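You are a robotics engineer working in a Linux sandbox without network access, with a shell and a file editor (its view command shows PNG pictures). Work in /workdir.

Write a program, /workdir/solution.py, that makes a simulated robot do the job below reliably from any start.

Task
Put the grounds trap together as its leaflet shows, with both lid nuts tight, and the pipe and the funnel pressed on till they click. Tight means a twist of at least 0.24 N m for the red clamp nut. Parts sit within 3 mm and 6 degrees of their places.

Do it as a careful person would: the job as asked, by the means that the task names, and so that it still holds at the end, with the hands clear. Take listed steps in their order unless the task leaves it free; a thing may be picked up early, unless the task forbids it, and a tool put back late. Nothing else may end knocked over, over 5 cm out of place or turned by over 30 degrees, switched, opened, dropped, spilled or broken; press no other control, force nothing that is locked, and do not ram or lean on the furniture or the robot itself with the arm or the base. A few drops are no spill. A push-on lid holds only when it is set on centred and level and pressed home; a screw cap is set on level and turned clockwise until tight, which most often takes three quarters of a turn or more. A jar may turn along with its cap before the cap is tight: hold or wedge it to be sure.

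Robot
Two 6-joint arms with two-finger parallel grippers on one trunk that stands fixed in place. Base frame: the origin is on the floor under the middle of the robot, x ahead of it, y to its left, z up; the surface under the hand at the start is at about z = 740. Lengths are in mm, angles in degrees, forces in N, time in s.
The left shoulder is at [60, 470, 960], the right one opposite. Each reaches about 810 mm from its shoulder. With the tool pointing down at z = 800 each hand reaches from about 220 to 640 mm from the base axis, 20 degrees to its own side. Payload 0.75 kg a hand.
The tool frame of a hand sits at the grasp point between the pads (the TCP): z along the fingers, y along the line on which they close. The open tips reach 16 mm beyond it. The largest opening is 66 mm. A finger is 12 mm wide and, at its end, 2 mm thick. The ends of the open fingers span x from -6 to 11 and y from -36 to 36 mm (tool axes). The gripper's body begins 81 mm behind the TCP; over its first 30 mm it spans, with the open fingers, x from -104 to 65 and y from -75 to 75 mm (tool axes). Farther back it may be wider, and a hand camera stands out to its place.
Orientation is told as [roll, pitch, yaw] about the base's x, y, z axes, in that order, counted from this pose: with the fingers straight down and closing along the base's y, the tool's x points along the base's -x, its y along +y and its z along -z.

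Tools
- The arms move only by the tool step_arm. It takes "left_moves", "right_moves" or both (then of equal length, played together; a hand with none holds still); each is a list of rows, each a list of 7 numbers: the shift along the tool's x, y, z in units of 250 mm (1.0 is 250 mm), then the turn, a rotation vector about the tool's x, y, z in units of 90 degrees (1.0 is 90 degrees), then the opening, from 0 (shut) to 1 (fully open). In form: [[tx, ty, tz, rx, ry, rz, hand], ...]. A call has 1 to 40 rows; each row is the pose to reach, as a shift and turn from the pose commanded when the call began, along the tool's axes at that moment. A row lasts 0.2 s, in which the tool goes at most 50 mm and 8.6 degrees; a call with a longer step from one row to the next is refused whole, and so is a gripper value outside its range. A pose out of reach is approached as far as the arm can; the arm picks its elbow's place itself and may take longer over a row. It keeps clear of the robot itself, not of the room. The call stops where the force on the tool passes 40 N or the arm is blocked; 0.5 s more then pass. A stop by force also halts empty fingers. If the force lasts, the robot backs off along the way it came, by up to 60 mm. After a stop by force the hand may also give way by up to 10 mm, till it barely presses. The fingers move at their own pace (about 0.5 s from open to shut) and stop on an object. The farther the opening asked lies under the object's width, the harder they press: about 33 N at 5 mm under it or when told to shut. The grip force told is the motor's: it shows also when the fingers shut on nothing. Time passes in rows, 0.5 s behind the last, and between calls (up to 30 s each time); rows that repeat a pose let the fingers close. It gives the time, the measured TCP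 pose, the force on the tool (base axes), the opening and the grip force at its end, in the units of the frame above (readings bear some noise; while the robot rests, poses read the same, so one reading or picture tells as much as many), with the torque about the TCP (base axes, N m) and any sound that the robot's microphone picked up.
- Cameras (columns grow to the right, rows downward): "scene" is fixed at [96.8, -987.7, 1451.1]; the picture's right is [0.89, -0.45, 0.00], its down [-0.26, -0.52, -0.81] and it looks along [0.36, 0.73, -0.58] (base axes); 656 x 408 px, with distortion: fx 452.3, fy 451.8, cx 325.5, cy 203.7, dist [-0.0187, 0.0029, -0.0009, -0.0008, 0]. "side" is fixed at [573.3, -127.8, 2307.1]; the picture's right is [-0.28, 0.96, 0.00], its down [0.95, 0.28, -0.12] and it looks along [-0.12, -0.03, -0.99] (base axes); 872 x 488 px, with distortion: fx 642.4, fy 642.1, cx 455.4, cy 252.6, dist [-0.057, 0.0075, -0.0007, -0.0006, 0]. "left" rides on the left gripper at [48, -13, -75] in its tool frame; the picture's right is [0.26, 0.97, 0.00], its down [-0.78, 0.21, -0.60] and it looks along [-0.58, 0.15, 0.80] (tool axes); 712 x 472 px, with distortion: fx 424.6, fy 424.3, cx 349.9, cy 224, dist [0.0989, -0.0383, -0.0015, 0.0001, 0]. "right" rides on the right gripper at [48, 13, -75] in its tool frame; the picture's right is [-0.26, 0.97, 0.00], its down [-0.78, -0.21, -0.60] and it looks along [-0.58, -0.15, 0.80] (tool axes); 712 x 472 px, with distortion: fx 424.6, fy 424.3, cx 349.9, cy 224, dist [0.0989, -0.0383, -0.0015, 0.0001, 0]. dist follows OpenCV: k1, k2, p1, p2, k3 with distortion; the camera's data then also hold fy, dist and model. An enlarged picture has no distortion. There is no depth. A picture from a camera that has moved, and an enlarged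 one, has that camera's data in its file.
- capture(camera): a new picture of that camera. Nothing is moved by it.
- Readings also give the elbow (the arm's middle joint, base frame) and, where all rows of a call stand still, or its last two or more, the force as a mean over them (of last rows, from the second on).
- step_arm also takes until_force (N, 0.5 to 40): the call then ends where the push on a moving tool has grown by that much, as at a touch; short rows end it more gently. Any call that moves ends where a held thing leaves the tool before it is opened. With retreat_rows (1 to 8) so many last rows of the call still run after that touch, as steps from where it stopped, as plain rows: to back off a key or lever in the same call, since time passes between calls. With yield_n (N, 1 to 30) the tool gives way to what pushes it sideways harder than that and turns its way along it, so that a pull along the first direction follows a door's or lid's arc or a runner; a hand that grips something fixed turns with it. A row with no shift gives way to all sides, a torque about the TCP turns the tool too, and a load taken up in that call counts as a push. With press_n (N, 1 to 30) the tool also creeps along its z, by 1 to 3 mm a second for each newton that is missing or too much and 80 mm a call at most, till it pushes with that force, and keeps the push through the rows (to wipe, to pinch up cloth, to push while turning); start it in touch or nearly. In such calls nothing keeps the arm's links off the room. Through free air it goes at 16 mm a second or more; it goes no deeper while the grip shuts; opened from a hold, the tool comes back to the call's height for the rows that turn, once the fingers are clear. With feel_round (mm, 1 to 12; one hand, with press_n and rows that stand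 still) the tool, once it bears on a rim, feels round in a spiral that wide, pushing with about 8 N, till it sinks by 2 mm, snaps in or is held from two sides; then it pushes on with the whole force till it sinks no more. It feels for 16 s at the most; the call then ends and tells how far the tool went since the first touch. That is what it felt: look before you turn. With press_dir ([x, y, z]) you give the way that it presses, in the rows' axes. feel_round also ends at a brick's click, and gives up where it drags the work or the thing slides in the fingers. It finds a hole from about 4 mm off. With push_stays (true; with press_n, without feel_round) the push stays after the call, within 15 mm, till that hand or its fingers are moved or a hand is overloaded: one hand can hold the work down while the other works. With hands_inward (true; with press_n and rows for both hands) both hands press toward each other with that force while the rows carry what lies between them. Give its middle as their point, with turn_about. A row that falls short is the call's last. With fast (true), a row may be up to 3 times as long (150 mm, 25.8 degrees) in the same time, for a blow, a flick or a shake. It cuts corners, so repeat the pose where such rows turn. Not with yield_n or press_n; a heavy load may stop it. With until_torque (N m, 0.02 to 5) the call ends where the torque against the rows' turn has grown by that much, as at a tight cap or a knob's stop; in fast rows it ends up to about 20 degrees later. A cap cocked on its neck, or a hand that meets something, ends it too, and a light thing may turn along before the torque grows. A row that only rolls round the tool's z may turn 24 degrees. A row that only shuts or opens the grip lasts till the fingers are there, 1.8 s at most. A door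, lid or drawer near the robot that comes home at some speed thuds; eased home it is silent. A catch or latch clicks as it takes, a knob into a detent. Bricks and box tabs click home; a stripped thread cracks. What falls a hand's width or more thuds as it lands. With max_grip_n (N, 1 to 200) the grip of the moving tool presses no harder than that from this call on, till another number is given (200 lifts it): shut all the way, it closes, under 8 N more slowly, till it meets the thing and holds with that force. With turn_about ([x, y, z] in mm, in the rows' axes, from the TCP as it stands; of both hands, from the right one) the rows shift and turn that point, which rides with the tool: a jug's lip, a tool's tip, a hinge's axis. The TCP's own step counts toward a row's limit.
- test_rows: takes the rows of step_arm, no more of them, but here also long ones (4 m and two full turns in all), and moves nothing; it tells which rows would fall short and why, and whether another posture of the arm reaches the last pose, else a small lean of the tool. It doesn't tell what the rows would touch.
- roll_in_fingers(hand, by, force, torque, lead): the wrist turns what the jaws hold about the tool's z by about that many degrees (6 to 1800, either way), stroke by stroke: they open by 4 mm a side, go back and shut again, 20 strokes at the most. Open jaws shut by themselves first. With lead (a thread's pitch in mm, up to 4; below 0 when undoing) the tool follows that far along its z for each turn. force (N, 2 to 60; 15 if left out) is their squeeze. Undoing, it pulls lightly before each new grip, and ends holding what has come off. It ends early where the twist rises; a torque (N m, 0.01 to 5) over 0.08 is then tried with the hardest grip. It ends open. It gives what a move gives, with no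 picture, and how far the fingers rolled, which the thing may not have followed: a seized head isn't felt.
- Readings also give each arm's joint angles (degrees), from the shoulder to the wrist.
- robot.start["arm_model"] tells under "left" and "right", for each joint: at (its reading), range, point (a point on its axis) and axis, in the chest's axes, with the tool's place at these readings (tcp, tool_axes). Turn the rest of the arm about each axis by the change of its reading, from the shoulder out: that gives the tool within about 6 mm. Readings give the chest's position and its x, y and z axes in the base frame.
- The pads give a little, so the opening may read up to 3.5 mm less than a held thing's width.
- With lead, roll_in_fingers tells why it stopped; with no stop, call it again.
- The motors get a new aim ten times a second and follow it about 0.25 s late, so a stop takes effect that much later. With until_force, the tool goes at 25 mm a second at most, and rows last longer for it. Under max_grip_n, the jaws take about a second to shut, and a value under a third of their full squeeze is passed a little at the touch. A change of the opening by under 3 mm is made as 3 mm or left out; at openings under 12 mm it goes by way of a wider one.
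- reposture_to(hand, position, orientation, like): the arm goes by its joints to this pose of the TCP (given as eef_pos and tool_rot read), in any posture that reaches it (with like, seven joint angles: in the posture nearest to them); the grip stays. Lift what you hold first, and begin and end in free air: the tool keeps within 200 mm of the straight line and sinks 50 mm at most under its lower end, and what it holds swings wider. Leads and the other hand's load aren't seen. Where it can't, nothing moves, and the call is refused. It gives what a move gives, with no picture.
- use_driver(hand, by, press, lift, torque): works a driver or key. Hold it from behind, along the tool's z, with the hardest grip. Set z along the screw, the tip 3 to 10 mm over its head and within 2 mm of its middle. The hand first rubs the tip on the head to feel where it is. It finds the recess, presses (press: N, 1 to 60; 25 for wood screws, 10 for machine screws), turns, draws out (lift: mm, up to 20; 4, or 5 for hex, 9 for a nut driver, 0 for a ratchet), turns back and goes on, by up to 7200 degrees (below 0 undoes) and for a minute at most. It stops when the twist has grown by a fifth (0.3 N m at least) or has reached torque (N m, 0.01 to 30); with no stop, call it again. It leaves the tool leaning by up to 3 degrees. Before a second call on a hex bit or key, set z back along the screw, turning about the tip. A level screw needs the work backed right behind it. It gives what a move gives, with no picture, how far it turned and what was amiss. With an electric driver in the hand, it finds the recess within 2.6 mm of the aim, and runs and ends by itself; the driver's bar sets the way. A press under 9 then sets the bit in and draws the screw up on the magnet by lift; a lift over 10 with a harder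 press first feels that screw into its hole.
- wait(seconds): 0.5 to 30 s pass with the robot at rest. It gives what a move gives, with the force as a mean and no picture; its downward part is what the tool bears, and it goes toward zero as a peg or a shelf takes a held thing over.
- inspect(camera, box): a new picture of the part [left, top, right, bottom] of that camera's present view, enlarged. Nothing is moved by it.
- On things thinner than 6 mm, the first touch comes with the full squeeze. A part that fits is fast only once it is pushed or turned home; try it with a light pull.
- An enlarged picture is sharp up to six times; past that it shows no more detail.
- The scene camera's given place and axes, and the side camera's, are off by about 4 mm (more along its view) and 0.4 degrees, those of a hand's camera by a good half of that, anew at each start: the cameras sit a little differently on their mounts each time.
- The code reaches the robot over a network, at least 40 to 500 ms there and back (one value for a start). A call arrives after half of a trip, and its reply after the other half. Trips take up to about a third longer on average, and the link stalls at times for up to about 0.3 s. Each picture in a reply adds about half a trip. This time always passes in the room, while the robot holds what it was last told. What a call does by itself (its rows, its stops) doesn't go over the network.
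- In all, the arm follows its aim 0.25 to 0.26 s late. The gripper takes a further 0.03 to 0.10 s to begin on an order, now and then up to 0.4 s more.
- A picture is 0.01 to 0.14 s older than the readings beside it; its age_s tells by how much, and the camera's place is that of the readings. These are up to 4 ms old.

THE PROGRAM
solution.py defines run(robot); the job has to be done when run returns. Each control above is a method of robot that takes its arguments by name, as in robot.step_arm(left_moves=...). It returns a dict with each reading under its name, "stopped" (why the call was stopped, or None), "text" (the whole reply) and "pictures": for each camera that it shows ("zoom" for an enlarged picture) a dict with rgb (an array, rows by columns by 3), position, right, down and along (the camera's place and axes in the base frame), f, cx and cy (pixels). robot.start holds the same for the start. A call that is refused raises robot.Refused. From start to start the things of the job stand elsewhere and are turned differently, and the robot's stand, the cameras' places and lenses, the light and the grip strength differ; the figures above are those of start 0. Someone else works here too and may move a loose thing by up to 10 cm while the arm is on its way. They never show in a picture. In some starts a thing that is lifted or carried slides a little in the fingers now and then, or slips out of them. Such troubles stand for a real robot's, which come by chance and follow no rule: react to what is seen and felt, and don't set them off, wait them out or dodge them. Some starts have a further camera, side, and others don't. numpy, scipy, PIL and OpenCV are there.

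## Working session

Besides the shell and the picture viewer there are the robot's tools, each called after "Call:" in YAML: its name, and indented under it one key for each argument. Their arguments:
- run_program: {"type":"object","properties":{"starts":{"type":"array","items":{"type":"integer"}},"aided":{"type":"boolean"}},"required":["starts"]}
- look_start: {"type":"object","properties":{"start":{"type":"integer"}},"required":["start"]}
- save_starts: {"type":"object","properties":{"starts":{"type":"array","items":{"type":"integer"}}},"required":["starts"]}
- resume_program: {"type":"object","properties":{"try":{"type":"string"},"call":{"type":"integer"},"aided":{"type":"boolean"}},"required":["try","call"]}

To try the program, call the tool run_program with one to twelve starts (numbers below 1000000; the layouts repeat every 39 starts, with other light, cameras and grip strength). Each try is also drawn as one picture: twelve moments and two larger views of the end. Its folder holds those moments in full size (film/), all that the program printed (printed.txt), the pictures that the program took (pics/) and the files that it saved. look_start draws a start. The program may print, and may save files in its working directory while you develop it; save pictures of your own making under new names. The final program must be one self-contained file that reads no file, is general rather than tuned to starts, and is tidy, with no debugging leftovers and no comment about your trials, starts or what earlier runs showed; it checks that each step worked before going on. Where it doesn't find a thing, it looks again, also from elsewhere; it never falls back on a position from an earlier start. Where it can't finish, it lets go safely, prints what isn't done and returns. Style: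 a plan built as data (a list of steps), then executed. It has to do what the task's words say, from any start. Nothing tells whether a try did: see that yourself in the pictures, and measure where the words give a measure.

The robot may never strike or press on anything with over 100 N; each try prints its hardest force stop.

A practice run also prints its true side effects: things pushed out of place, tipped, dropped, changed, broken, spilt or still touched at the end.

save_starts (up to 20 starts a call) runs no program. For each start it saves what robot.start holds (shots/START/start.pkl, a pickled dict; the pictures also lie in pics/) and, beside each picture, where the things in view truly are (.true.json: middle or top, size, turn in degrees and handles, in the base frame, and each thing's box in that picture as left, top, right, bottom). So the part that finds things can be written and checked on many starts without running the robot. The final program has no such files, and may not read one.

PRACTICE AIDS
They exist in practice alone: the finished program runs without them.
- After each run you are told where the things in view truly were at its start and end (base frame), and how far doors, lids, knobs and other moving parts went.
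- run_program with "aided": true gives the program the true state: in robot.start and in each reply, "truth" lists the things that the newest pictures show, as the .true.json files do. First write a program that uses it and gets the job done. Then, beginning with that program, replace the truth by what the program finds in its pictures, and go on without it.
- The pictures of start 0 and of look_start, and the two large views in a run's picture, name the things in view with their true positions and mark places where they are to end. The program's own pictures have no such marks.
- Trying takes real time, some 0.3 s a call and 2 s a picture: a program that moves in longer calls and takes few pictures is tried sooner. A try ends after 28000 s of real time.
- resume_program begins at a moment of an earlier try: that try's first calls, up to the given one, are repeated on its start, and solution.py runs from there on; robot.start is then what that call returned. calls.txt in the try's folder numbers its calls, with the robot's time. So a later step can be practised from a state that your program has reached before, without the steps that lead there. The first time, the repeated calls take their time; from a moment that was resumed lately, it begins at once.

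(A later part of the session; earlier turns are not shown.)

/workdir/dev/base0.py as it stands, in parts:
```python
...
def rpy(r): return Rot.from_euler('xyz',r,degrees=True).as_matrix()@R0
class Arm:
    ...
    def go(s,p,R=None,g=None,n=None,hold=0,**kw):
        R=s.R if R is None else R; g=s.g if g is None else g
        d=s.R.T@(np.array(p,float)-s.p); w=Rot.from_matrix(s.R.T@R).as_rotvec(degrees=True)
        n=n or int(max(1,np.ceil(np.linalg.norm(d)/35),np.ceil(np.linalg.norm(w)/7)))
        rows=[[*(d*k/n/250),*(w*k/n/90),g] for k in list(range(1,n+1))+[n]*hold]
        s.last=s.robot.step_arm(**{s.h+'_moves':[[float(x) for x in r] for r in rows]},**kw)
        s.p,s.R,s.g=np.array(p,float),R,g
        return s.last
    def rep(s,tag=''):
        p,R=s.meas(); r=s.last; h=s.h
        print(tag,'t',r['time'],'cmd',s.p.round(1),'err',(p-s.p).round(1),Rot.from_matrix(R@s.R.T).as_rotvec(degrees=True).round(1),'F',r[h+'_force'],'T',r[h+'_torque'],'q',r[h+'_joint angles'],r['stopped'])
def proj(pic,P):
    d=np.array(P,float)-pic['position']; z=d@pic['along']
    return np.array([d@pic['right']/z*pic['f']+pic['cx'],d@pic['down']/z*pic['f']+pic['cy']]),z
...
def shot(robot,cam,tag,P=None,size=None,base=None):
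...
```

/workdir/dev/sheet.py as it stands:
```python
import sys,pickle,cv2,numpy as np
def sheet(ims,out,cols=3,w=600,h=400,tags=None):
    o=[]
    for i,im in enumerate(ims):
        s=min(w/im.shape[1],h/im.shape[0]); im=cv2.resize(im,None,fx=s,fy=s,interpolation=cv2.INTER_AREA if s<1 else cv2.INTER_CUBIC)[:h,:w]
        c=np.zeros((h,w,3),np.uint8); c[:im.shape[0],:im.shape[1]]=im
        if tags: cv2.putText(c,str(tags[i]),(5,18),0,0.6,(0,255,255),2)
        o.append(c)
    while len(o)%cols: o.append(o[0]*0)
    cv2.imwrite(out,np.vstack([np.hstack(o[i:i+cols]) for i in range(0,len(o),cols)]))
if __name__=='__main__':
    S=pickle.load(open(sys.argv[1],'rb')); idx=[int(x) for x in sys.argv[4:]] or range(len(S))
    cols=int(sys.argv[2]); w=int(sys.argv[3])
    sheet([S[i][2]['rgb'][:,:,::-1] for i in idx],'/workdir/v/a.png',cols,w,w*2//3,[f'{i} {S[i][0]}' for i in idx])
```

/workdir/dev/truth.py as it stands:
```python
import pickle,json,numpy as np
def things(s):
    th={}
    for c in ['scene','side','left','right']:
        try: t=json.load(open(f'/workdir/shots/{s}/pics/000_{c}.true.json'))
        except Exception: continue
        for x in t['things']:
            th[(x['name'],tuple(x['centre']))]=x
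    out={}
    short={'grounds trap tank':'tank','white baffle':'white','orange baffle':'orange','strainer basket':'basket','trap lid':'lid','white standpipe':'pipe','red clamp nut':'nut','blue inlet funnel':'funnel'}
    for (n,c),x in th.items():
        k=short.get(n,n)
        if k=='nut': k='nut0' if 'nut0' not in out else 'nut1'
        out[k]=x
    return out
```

View /workdir/v/a.png

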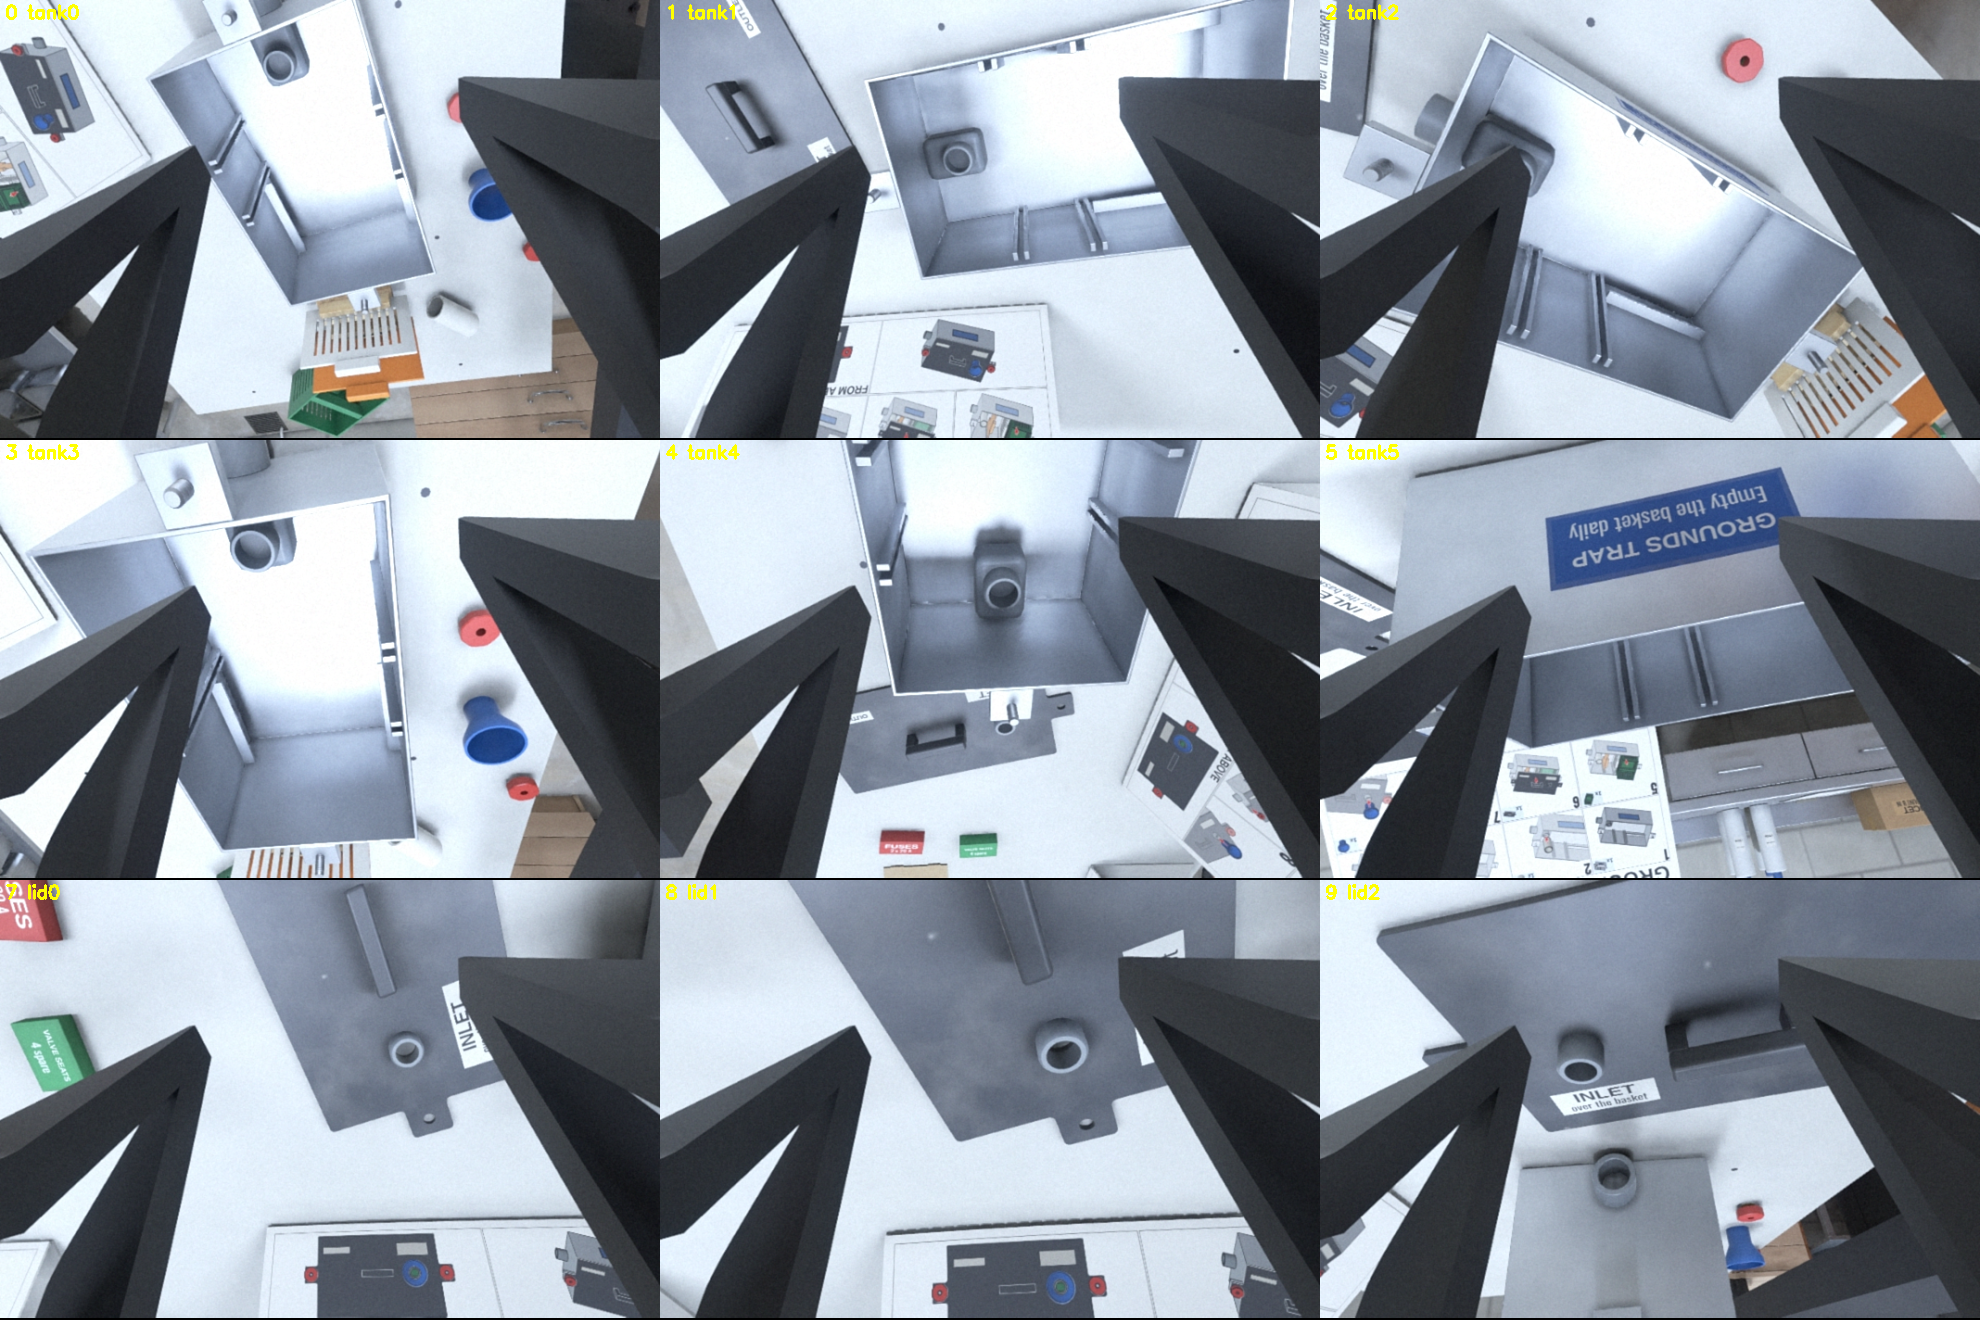

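```bash
cd /workdir && python3 -c "
import pickle
S=pickle.load(open('runs/005_start0/shots.pkl','rb')); print([(i,s[0]) for i,s in enumerate(S)])"; python3 dev/sheet.py runs/005_start0/shots.pkl 3 660 10 11 13 14 15 16 17 18 19
```

```text
[(0, 'tank0'), (1, 'tank1'), (2, 'tank2'), (3, 'tank3'), (4, 'tank4'), (5, 'tank5'), (6, 'tank6'), (7, 'lid0'), (8, 'lid1'), (9, 'lid2'), (10, 'lid3'), (11, 'nut'), (12, 'funnel'), (13, 'left0'), (14, 'left1'), (15, 'left2'), (16, 'left3'), (17, 'pipe'), (18, 'left4'), (19, 'funnel'), (20, 'left5')]
```

View /workdir/v/a.png

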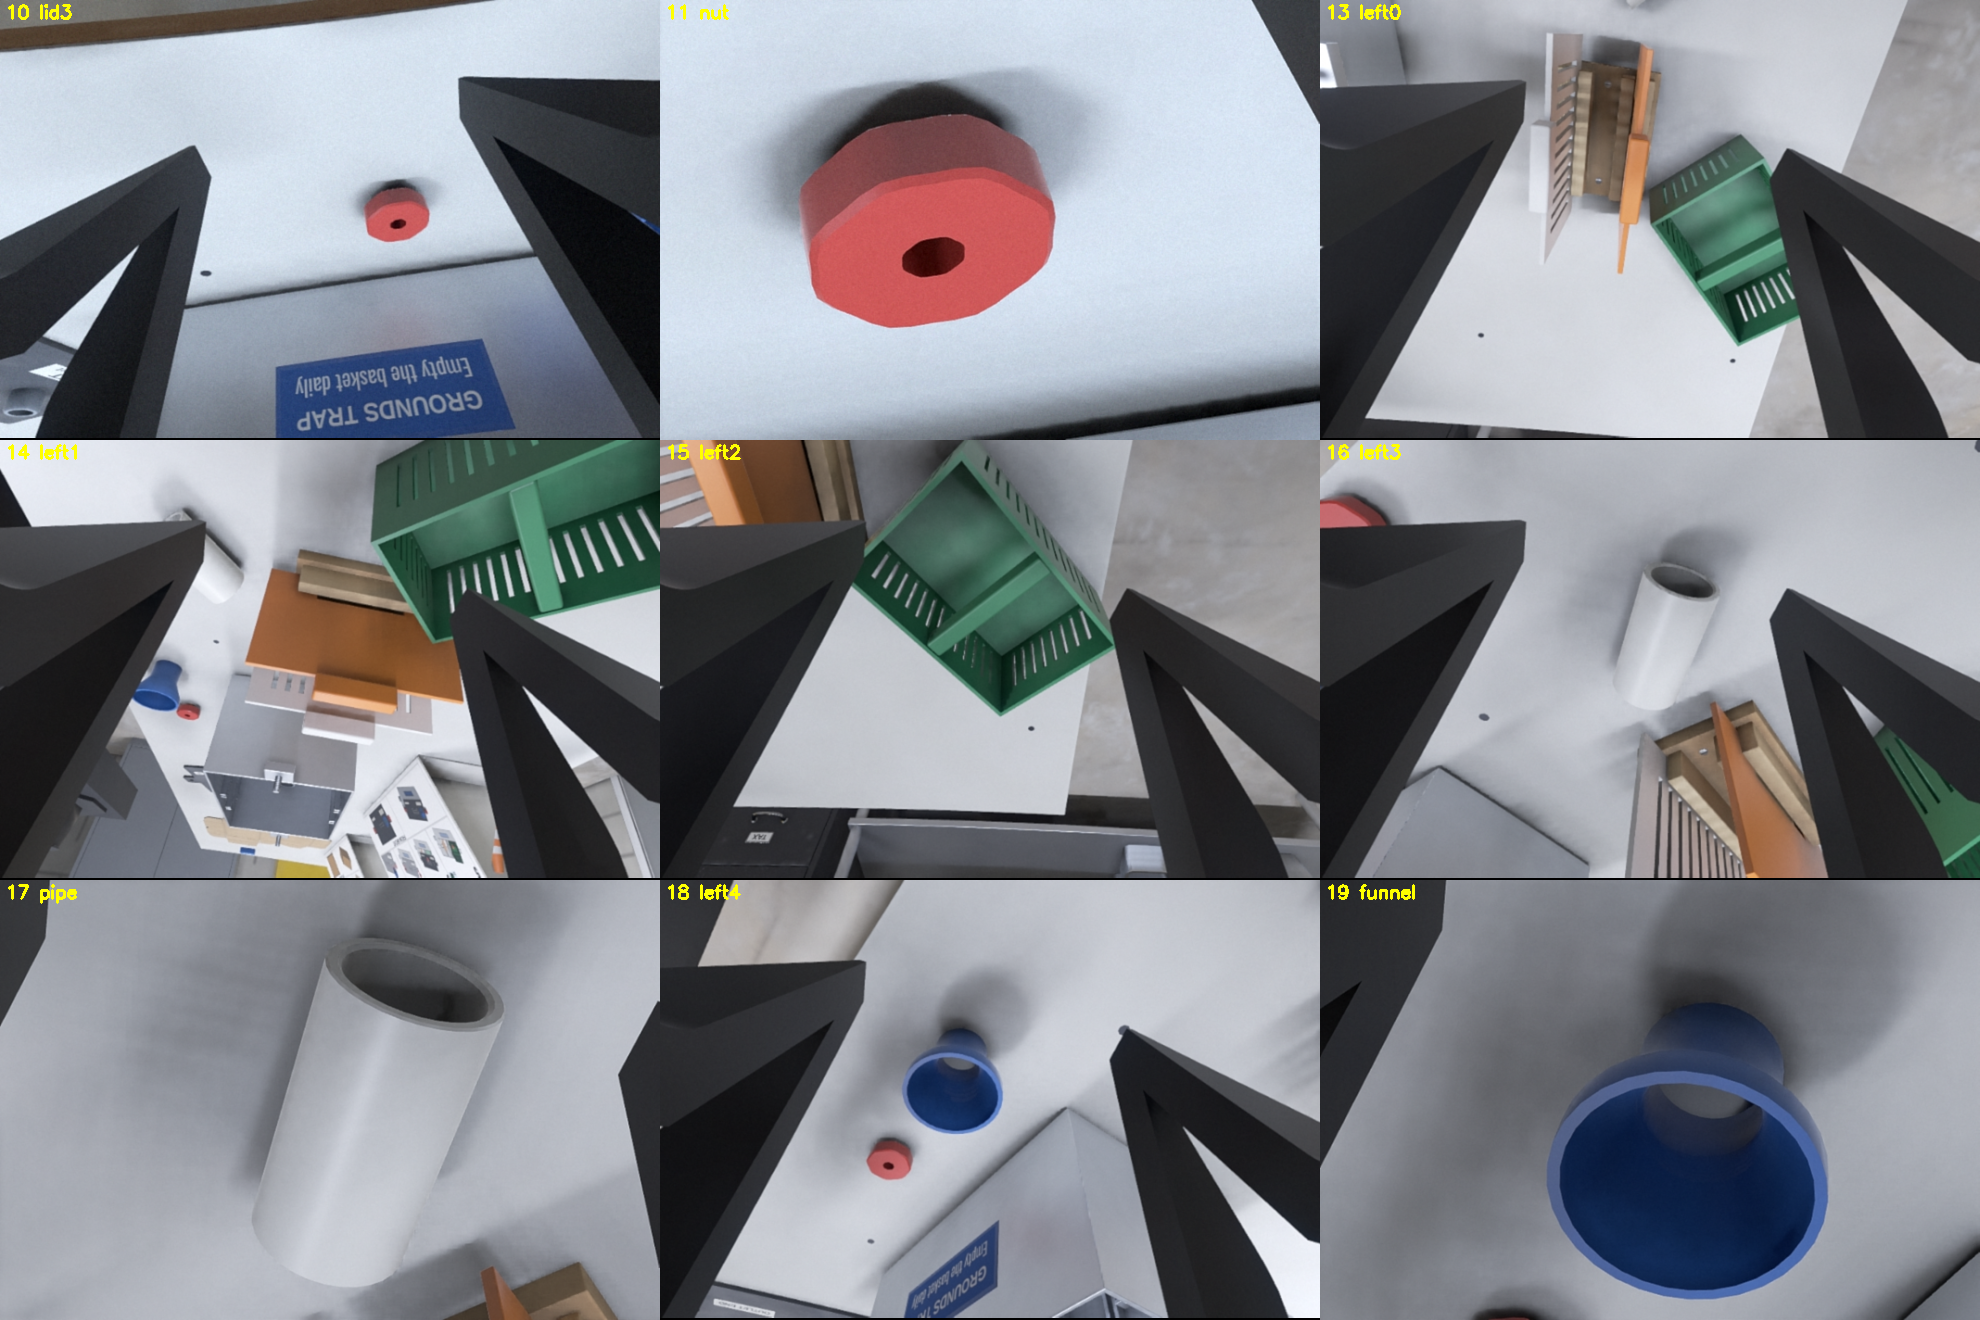

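```bash
cd /workdir && cat dev/base0.py > solution.py; cat >> solution.py <<'E'
def run(robot):
    R=Arm(robot,'right'); L=Arm(robot,'left')
    L.go([300,250,1100])
    L.go([300,100,860],rpy([0,-35,41]),hold=3); b=shot(robot,'left','l'); shot(robot,'left','pipeA',[355,131,759],110,b)
    L.go([300,250,1000],rpy([0,0,0]))
    L.go([430,240,1000],rpy([0,0,-120]));L.go([410,200,930],rpy([0,0,-135]),hold=3); b=shot(robot,'left','l'); shot(robot,'left','pipeB',[400,170,759],130,b)
    L.go([420,125,940],rpy([0,-20,0]),hold=3); b=shot(robot,'left','tabs'); shot(robot,'left','tabs',[520,125,865],150,b)
    L.go([300,250,1100],rpy([0,0,0]))
    R.go([410,-240,950],rpy([0,0,94]),hold=3); b=shot(robot,'right','above')
    R.go([410,-240,850],hold=3); R.rep('down'); b=shot(robot,'right','down')
    R.go(R.p,g=0,hold=4); R.rep('shut'); print(R.last['right_opening'])
    for i in range(9):
        R.go(R.p+[0,10,0],hold=1); R.rep('drag')
    shot(robot,'scene','scene')
    R.go(R.p+[0,-8,0],hold=1)
    for i in range(3):
        R.go(R.p+[0,0,7],hold=2); R.rep('lift')
    shot(robot,'scene','scene')
    R.go(R.p+[0,0,-21],hold=2)
    R.go(R.p,g=0.6,hold=3)
    R.go(R.p+[0,0,100])
E
```

```text
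(no output)
```

Call:
run_program:
  starts: [0]

```text
start 0: the program ran to its end; ended at 51 s after 36 calls; force stops 0; side effects: none; picture: runs/006_start0/film.png
truly, at the start (base frame, mm): grounds trap tank middle [491.0, -190.0, 813.0], turned -86.0 degrees; white baffle middle [520.0, 97.0, 811.0], turned -90.0 degrees; orange baffle middle [520.0, 153.0, 811.0], turned -90.0 degrees; strainer basket middle [596.0, 265.0, 780.0], turned -49.0 degrees; trap lid middle [443.0, -515.0, 758.0], turned -163.0 degrees; white standpipe middle [379.0, 152.0, 759.0], turned 41.0 degrees; red clamp nut middle [329.0, -180.0, 748.0], turned -131.0 degrees; red clamp nut middle [255.0, 53.0, 748.0], turned 153.0 degrees; blue inlet funnel middle [313.0, -72.0, 765.0], turned -119.0 degrees
truly, at the end (base frame, mm): grounds trap tank middle [494.0, -157.0, 813.0], turned -92.0 degrees; white baffle middle [520.0, 97.0, 811.0], turned -90.0 degrees; orange baffle middle [520.0, 153.0, 811.0], turned -90.0 degrees; strainer basket middle [596.0, 265.0, 780.0], turned -49.0 degrees; trap lid middle [443.0, -515.0, 758.0], turned -163.0 degrees; white standpipe middle [379.0, 152.0, 759.0], turned 41.0 degrees; red clamp nut middle [329.0, -180.0, 748.0], turned -131.0 degrees; red clamp nut middle [255.0, 53.0, 748.0], turned 153.0 degrees; blue inlet funnel middle [313.0, -72.0, 765.0], turned -119.0 degrees
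down t 29.1 cmd [ 410. -240.  850.] err [-0.8  0.8  6.7] [ 0.  -0.3 -0.3] F [1.1, -0.2, 1.8] T [-0.01, 0.11, -0.08] q [33.5, 21.4, 0.0, 101.1, -0.2, 57.3, -60.2] None
shut t 31.6 cmd [ 410. -240.  850.] err [2.5 0.5 5.8] [ 0.4 -0.9  0.3] F [4.6, 1.9, 1.6] T [0.11, 0.09, 0.06] q [33.2, 21.5, 0.0, 101.2, -0.3, 56.5, -61.0] None
11.2
drag t 32.7 cmd [ 410. -230.  850.] err [ 2.6 -9.2  5.8] [-0.5 -0.2 -0.2] F [-0.1, -8.2, 5.4] T [0.12, 0.28, 0.06] q [33.4, 22.0, 0.0, 100.2, -0.7, 57.8, -60.0] None
drag t 33.8 cmd [ 410. -220.  850.] err [  2.7 -18.6   5.9] [-1.5  0.4 -0.3] F [-7.0, -17.6, 9.7] T [-0.13, 0.47, 0.09] q [33.8, 22.8, 0.0, 99.0, -1.3, 59.4, -59.3] None
drag t 34.9 cmd [ 410. -210.  850.] err [  2.5 -25.    3.6] [-2.3  0.6 -0.2] F [-8.1, -23.2, 10.6] T [-0.2, 0.36, 0.2] q [34.5, 23.6, 0.0, 98.1, -1.8, 60.1, -58.5] None
drag t 36.0 cmd [ 410. -200.  850.] err [ -1.  -21.8   0.1] [-2.4  1.3 -0.8] F [-12.3, -22.1, 6.6] T [-0.07, 0.36, -0.04] q [36.0, 25.1, 0.0, 96.4, -1.4, 61.0, -56.6] None
drag t 37.1 cmd [ 410. -190.  850.] err [ -0.2 -23.1  -2.1] [-2.5  1.4 -1.5] F [-10.3, -21.9, 4.5] T [-0.22, 0.31, -0.15] q [36.8, 26.3, 0.0, 94.8, -1.4, 61.5, -55.0] None
drag t 38.1 cmd [ 410. -180.  850.] err [  1.1 -24.5  -3.4] [-2.5  1.4 -2.2] F [-9.9, -21.6, 4.6] T [-0.04, 0.25, -0.29] q [37.6, 27.5, 0.0, 93.1, -1.3, 62.1, -53.6] None
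drag t 39.2 cmd [ 410. -170.  850.] err [  2.5 -24.   -4.9] [-2.6  1.3 -2.5] F [-7.8, -21.6, 1.1] T [-0.18, 0.17, -0.42] q [38.6, 28.8, 0.0, 91.1, -1.3, 62.8, -52.3] None
drag t 40.3 cmd [ 410. -160.  850.] err [  3.3 -23.5  -6.4] [-2.7  1.4 -2.5] F [-7.4, -19.4, 0.3] T [-0.19, 0.22, -0.43] q [39.6, 30.3, 0.0, 88.9, -1.3, 63.6, -51.3] None
drag t 41.4 cmd [ 410. -150.  850.] err [  3.6 -23.5  -7.4] [-2.7  1.3 -2.5] F [-6.5, -19.8, -0.2] T [-0.2, 0.26, -0.41] q [40.5, 31.4, 0.0, 87.0, -1.3, 64.3, -50.4] None
lift t 44.0 cmd [ 410. -158.  857.] err [  3.5 -15.1 -14.5] [-2.5  1.1 -2.4] F [3.3, -6.8, -3.3] T [-0.11, 0.17, -0.45] q [40.5, 31.3, 0.0, 87.3, -1.3, 63.9, -50.5] None
lift t 45.3 cmd [ 410. -158.  864.] err [  2.5 -15.2 -21.3] [-2.4  1.5 -2.5] F [5.1, -4.7, -15.9] T [0.18, 0.02, -0.4] q [40.5, 31.3, 0.0, 87.2, -1.0, 64.2, -50.6] None
lift t 46.6 cmd [ 410. -158.  871.] err [ -0.5 -15.9 -27.4] [-2.9  2.2 -2.5] F [3.7, -4.8, -18.3] T [0.12, -0.04, -0.41] q [40.6, 31.3, 0.0, 87.1, -0.8, 65.3, -50.7] None
```

```bash
cd /workdir && python3 dev/sheet.py runs/006_start0/shots.pkl 3 640 1 3 4 5 6 7
```

```text
(no output)
```

View /workdir/v/a.png

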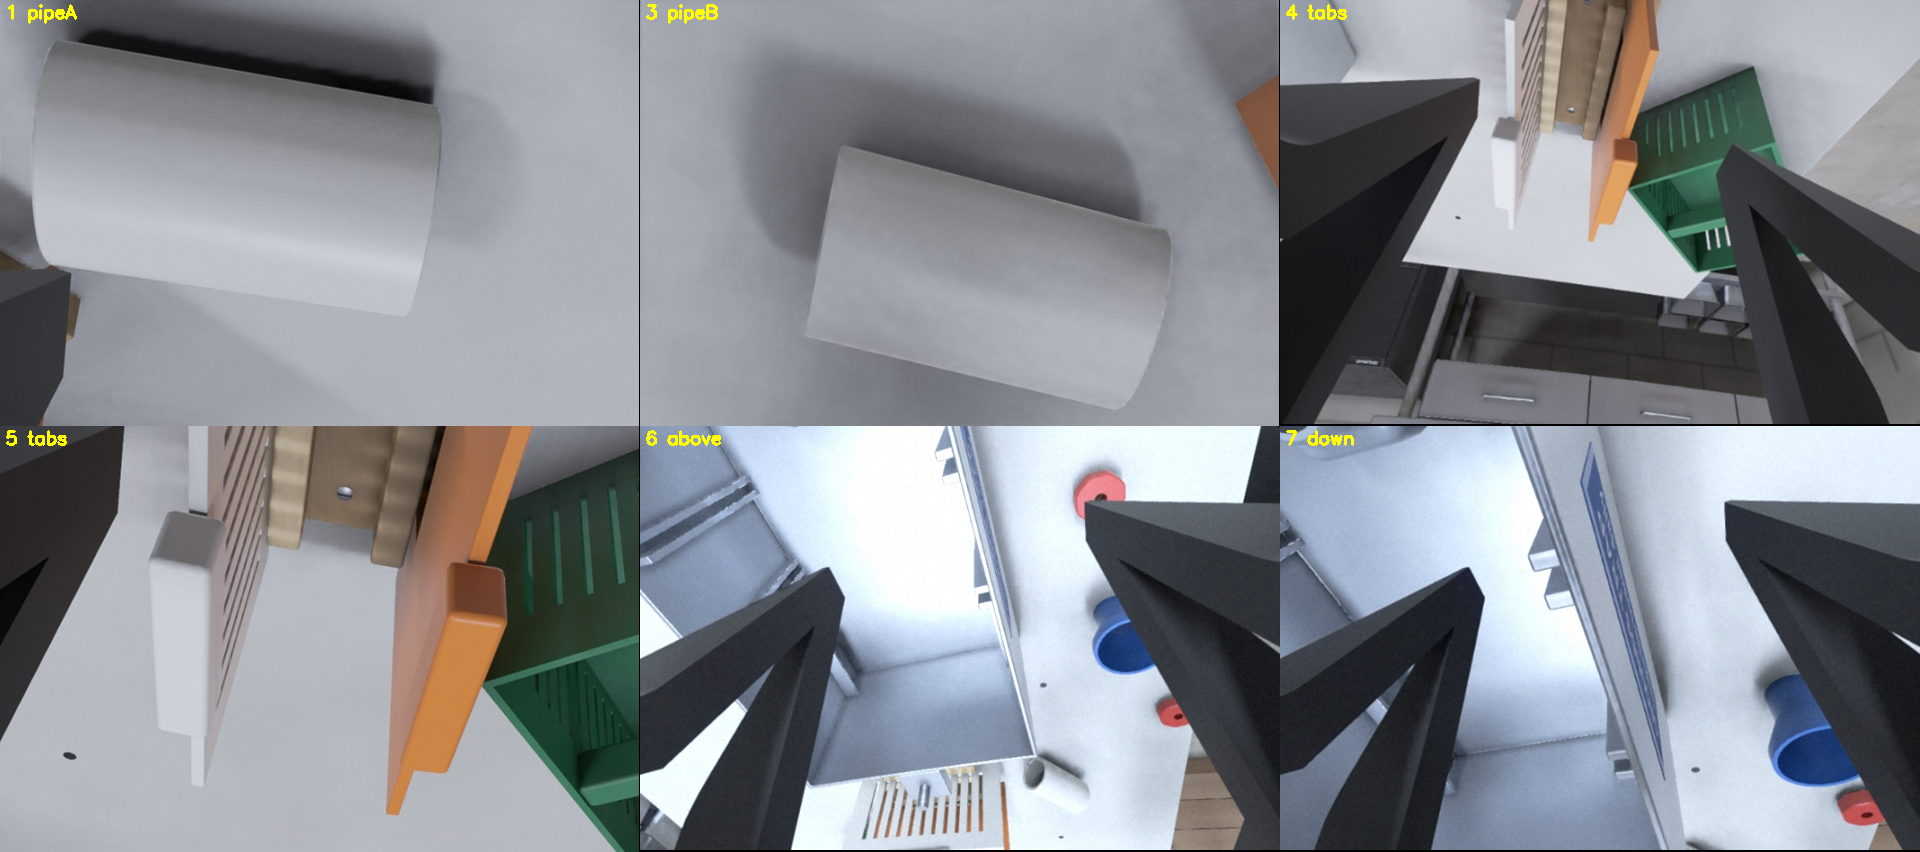

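```bash
cd /workdir && cat dev/base0.py > solution.py; cat >> solution.py <<'E'
def run(robot):
    R=Arm(robot,'right'); L=Arm(robot,'left')
    L.go([300,250,1100])
    L.go([300,240,830],rpy([0,-15,-49]),hold=3); b=shot(robot,'left','l'); shot(robot,'left','pipeA',[356,178,759],110,b)
    L.go([300,250,1000],rpy([0,0,0]))
    R.go([410,-190,950],rpy([0,0,94]),hold=3); b=shot(robot,'right','above'); shot(robot,'right','pipeB',[402,126,759],110,b)
    R.go([410,-190,845],hold=3); R.rep('down')
    R.go(R.p,g=0,hold=4); R.rep('shut'); print(R.last['right_opening'])
    for i in range(12):
        R.go(R.p+[-10,0,0],hold=1); R.rep('drag')
    R.go(R.p+[20,0,0],hold=1);R.rep('relax')
    R.go(R.p,g=0.6,hold=3)
    R.go(R.p+[0,0,100])
E
```

```text
(no output)
```

Call:
run_program:
  starts: [0]

```text
start 0: the program ran to its end; ended at 34 s after 25 calls; force stops 0; side effects: none; picture: runs/007_start0/film.png
truly, at the start (base frame, mm): grounds trap tank middle [491.0, -190.0, 813.0], turned -86.0 degrees; white baffle middle [520.0, 97.0, 811.0], turned -90.0 degrees; orange baffle middle [520.0, 153.0, 811.0], turned -90.0 degrees; strainer basket middle [596.0, 265.0, 780.0], turned -49.0 degrees; trap lid middle [443.0, -515.0, 758.0], turned -163.0 degrees; white standpipe middle [379.0, 152.0, 759.0], turned 41.0 degrees; red clamp nut middle [329.0, -180.0, 748.0], turned -131.0 degrees; red clamp nut middle [255.0, 53.0, 748.0], turned 153.0 degrees; blue inlet funnel middle [313.0, -72.0, 765.0], turned -119.0 degrees
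truly, at the end (base frame, mm): grounds trap tank middle [391.0, -179.0, 813.0], turned -75.0 degrees; white baffle middle [520.0, 97.0, 811.0], turned -90.0 degrees; orange baffle middle [520.0, 153.0, 811.0], turned -90.0 degrees; strainer basket middle [596.0, 265.0, 780.0], turned -49.0 degrees; trap lid middle [443.0, -515.0, 758.0], turned -163.0 degrees; white standpipe middle [379.0, 152.0, 759.0], turned 41.0 degrees; red clamp nut middle [289.0, -189.0, 748.0], turned -120.0 degrees; red clamp nut middle [255.0, 53.0, 748.0], turned 153.0 degrees; blue inlet funnel middle [247.0, -76.0, 765.0], turned -141.0 degrees
down t 14.5 cmd [ 410. -190.  845.] err [1.5 0.5 7. ] [ 0.1 -0.2 -0.1] F [0.9, 1.0, 1.2] T [-0.05, 0.07, -0.02] q [38.6, 26.8, 0.0, 93.0, 0.0, 60.0, -55.4] None
shut t 16.6 cmd [ 410. -190.  845.] err [0.6 0.2 5.6] [ 0.   0.  -0.1] F [-0.5, -0.1, 9.5] T [-0.16, 0.49, -0.05] q [38.6, 27.0, 0.0, 93.1, 0.0, 60.0, -55.3] None
11.0
drag t 17.7 cmd [ 400. -190.  845.] err [10.1 -0.3  5.5] [ 0.5 -1.3 -0.3] F [14.1, 7.7, 6.8] T [-0.13, 0.34, -0.01] q [38.8, 26.1, 0.0, 94.5, -0.5, 58.1, -54.7] None
drag t 18.8 cmd [ 390. -190.  845.] err [15.3 -2.4  4.9] [ 0.4 -2.  -0.3] F [18.1, 7.9, 4.5] T [-0.01, 0.12, 0.06] q [39.2, 25.1, 0.0, 96.4, -1.1, 56.7, -54.0] None
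drag t 19.8 cmd [ 380. -190.  845.] err [16.4 -4.3  4.7] [ 0.2 -2.  -0.3] F [20.6, 6.1, 4.6] T [-0.13, 0.14, 0.08] q [39.9, 23.9, 0.0, 98.5, -1.4, 56.0, -53.1] None
drag t 20.9 cmd [ 370. -190.  845.] err [17.5 -5.9  4.3] [ 0.  -2.1 -0.4] F [20.4, 3.5, 4.5] T [-0.16, 0.25, 0.13] q [40.6, 22.7, 0.0, 100.6, -1.6, 55.1, -52.1] None
drag t 22.0 cmd [ 360. -190.  845.] err [18.  -7.2  4.2] [-0.2 -2.  -0.8] F [22.3, 5.4, 0.4] T [-0.12, 0.26, 0.09] q [41.3, 21.6, 0.0, 102.5, -1.8, 54.5, -50.9] None
drag t 23.1 cmd [ 350. -190.  845.] err [18.9 -8.2  4.1] [-0.3 -2.  -0.9] F [20.5, 2.6, 5.0] T [-0.12, 0.22, 0.07] q [42.1, 20.5, 0.0, 104.4, -2.0, 53.9, -50.0] None
drag t 24.1 cmd [ 340. -190.  845.] err [19.6 -8.5  3.6] [-0.4 -2.  -1. ] F [21.5, 1.1, 4.8] T [-0.15, 0.1, 0.02] q [43.0, 19.5, 0.0, 106.2, -2.1, 53.3, -48.8] None
drag t 25.2 cmd [ 330. -190.  845.] err [19.8 -9.2  3.3] [-0.5 -2.  -1.1] F [22.4, 3.1, 1.5] T [-0.12, 0.23, 0.04] q [43.9, 18.4, 0.0, 108.0, -2.3, 52.5, -47.7] None
drag t 26.3 cmd [ 320. -190.  845.] err [20.3 -9.1  3.3] [-0.5 -2.  -1.1] F [23.8, 3.8, 0.5] T [-0.17, 0.11, 0.04] q [44.9, 17.4, 0.0, 109.6, -2.3, 51.9, -46.6] None
drag t 27.4 cmd [ 310. -190.  845.] err [ 20.6 -10.    2.9] [-0.5 -2.  -1.1] F [23.0, 2.2, -0.2] T [-0.1, 0.12, 0.0] q [45.9, 16.3, 0.0, 111.5, -2.4, 51.2, -45.5] None
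drag t 28.5 cmd [ 300. -190.  845.] err [21.  -9.6  2.6] [-0.5 -2.1 -1.4] F [23.5, 0.8, 1.1] T [-0.16, 0.12, -0.08] q [47.0, 15.3, 0.0, 113.0, -2.5, 50.7, -44.1] None
drag t 29.6 cmd [ 290. -190.  845.] err [20.8 -9.1  2.8] [-0.6 -2.  -1.3] F [19.5, -2.4, 4.4] T [-0.08, 0.05, -0.05] q [48.2, 14.5, 0.0, 114.5, -2.6, 50.3, -42.9] None
relax t 30.6 cmd [ 310. -190.  845.] err [ 1.3 -8.7  2.6] [-1.  -0.5 -0.4] F [0.3, -10.7, 5.1] T [0.02, 0.18, -0.02] q [47.8, 15.2, 0.0, 113.2, -1.3, 52.0, -45.0] None
```

```bash
cd /workdir && python3 dev/sheet.py runs/007_start0/shots.pkl 2 640 1 3
```

```text
(no output)
```

View /workdir/v/a.png

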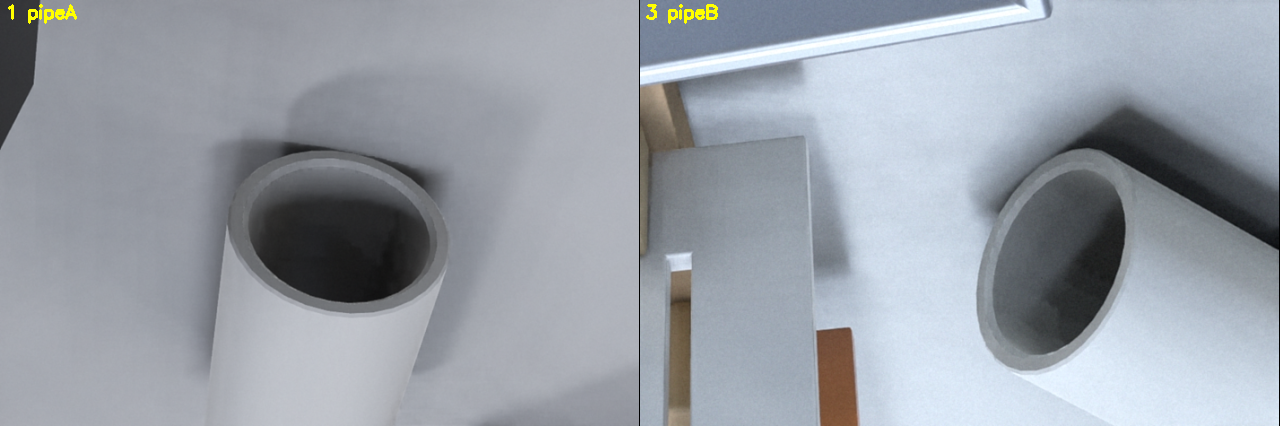

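```bash
cd /workdir && cat > dev/rect.py <<'E'
import json,cv2,numpy as np
def load(f):
    p=json.load(open(f+'.json')); p={k:(np.array(v) if isinstance(v,list) else v) for k,v in p.items()}; p['rgb']=cv2.imread(f+'.png')[:,:,::-1].copy(); return p
def project(p,P):
    d=P-p['position']; z=d@p['along']; x=d@p['right']/z; y=d@p['down']/z
    if 'dist' in p:
        k1,k2,p1,p2,k3=p['dist']; r=x*x+y*y; k=1+r*(k1+r*(k2+r*k3))
        x,y=x*k+2*p1*x*y+p2*(r+2*x*x),y*k+p1*(r+2*y*y)+2*p2*x*y
    return np.stack([x*p['f']+p['cx'],y*p.get('fy',p['f'])+p['cy']],-1)
def rect(p,o,u,v,ur,vr,s=3,step=20):
    a=np.arange(ur[0],ur[1],1/s); b=np.arange(vr[1],vr[0],-1/s)
    P=np.array(o)+a[None,:,None]*np.array(u)+b[:,None,None]*np.array(v)
    uv=project(p,P).astype(np.float32); im=cv2.remap(p['rgb'][:,:,::-1].copy(),uv[...,0],uv[...,1],cv2.INTER_CUBIC)
    for t in range(-400,400,step):
        x=int((t-ur[0])*s); y=int((vr[1]-t)*s)
        for yy in range(0,im.shape[0],12): cv2.line(im,(x,yy),(x,yy+1),(0,0,255))
        for xx in range(0,im.shape[1],12): cv2.line(im,(xx,y),(xx+1,y),(0,0,255))
        cv2.putText(im,str(t),(x+2,12),0,0.4,(255,0,0)); cv2.putText(im,str(t),(2,y-2),0,0.4,(255,0,0))
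    return im
E
cd dev && python3 - <<'E'
from rect import *
p=load('../runs/003_start0/pics/007_zoom'); y=np.radians(-86); u=[np.cos(y),np.sin(y),0]; v=[-np.sin(y),np.cos(y),0]
a=rect(p,[491,-190,868],u,v,(-190,190),(-100,100))
p=load('../runs/003_start0/pics/008_zoom')
b=rect(p,[491,-190,740],u,[0,0,1],(-190,190),(-10,160))
cv2.imwrite('../v/a.png',np.vstack([a,b]))
E
```

```text
(no output)
```

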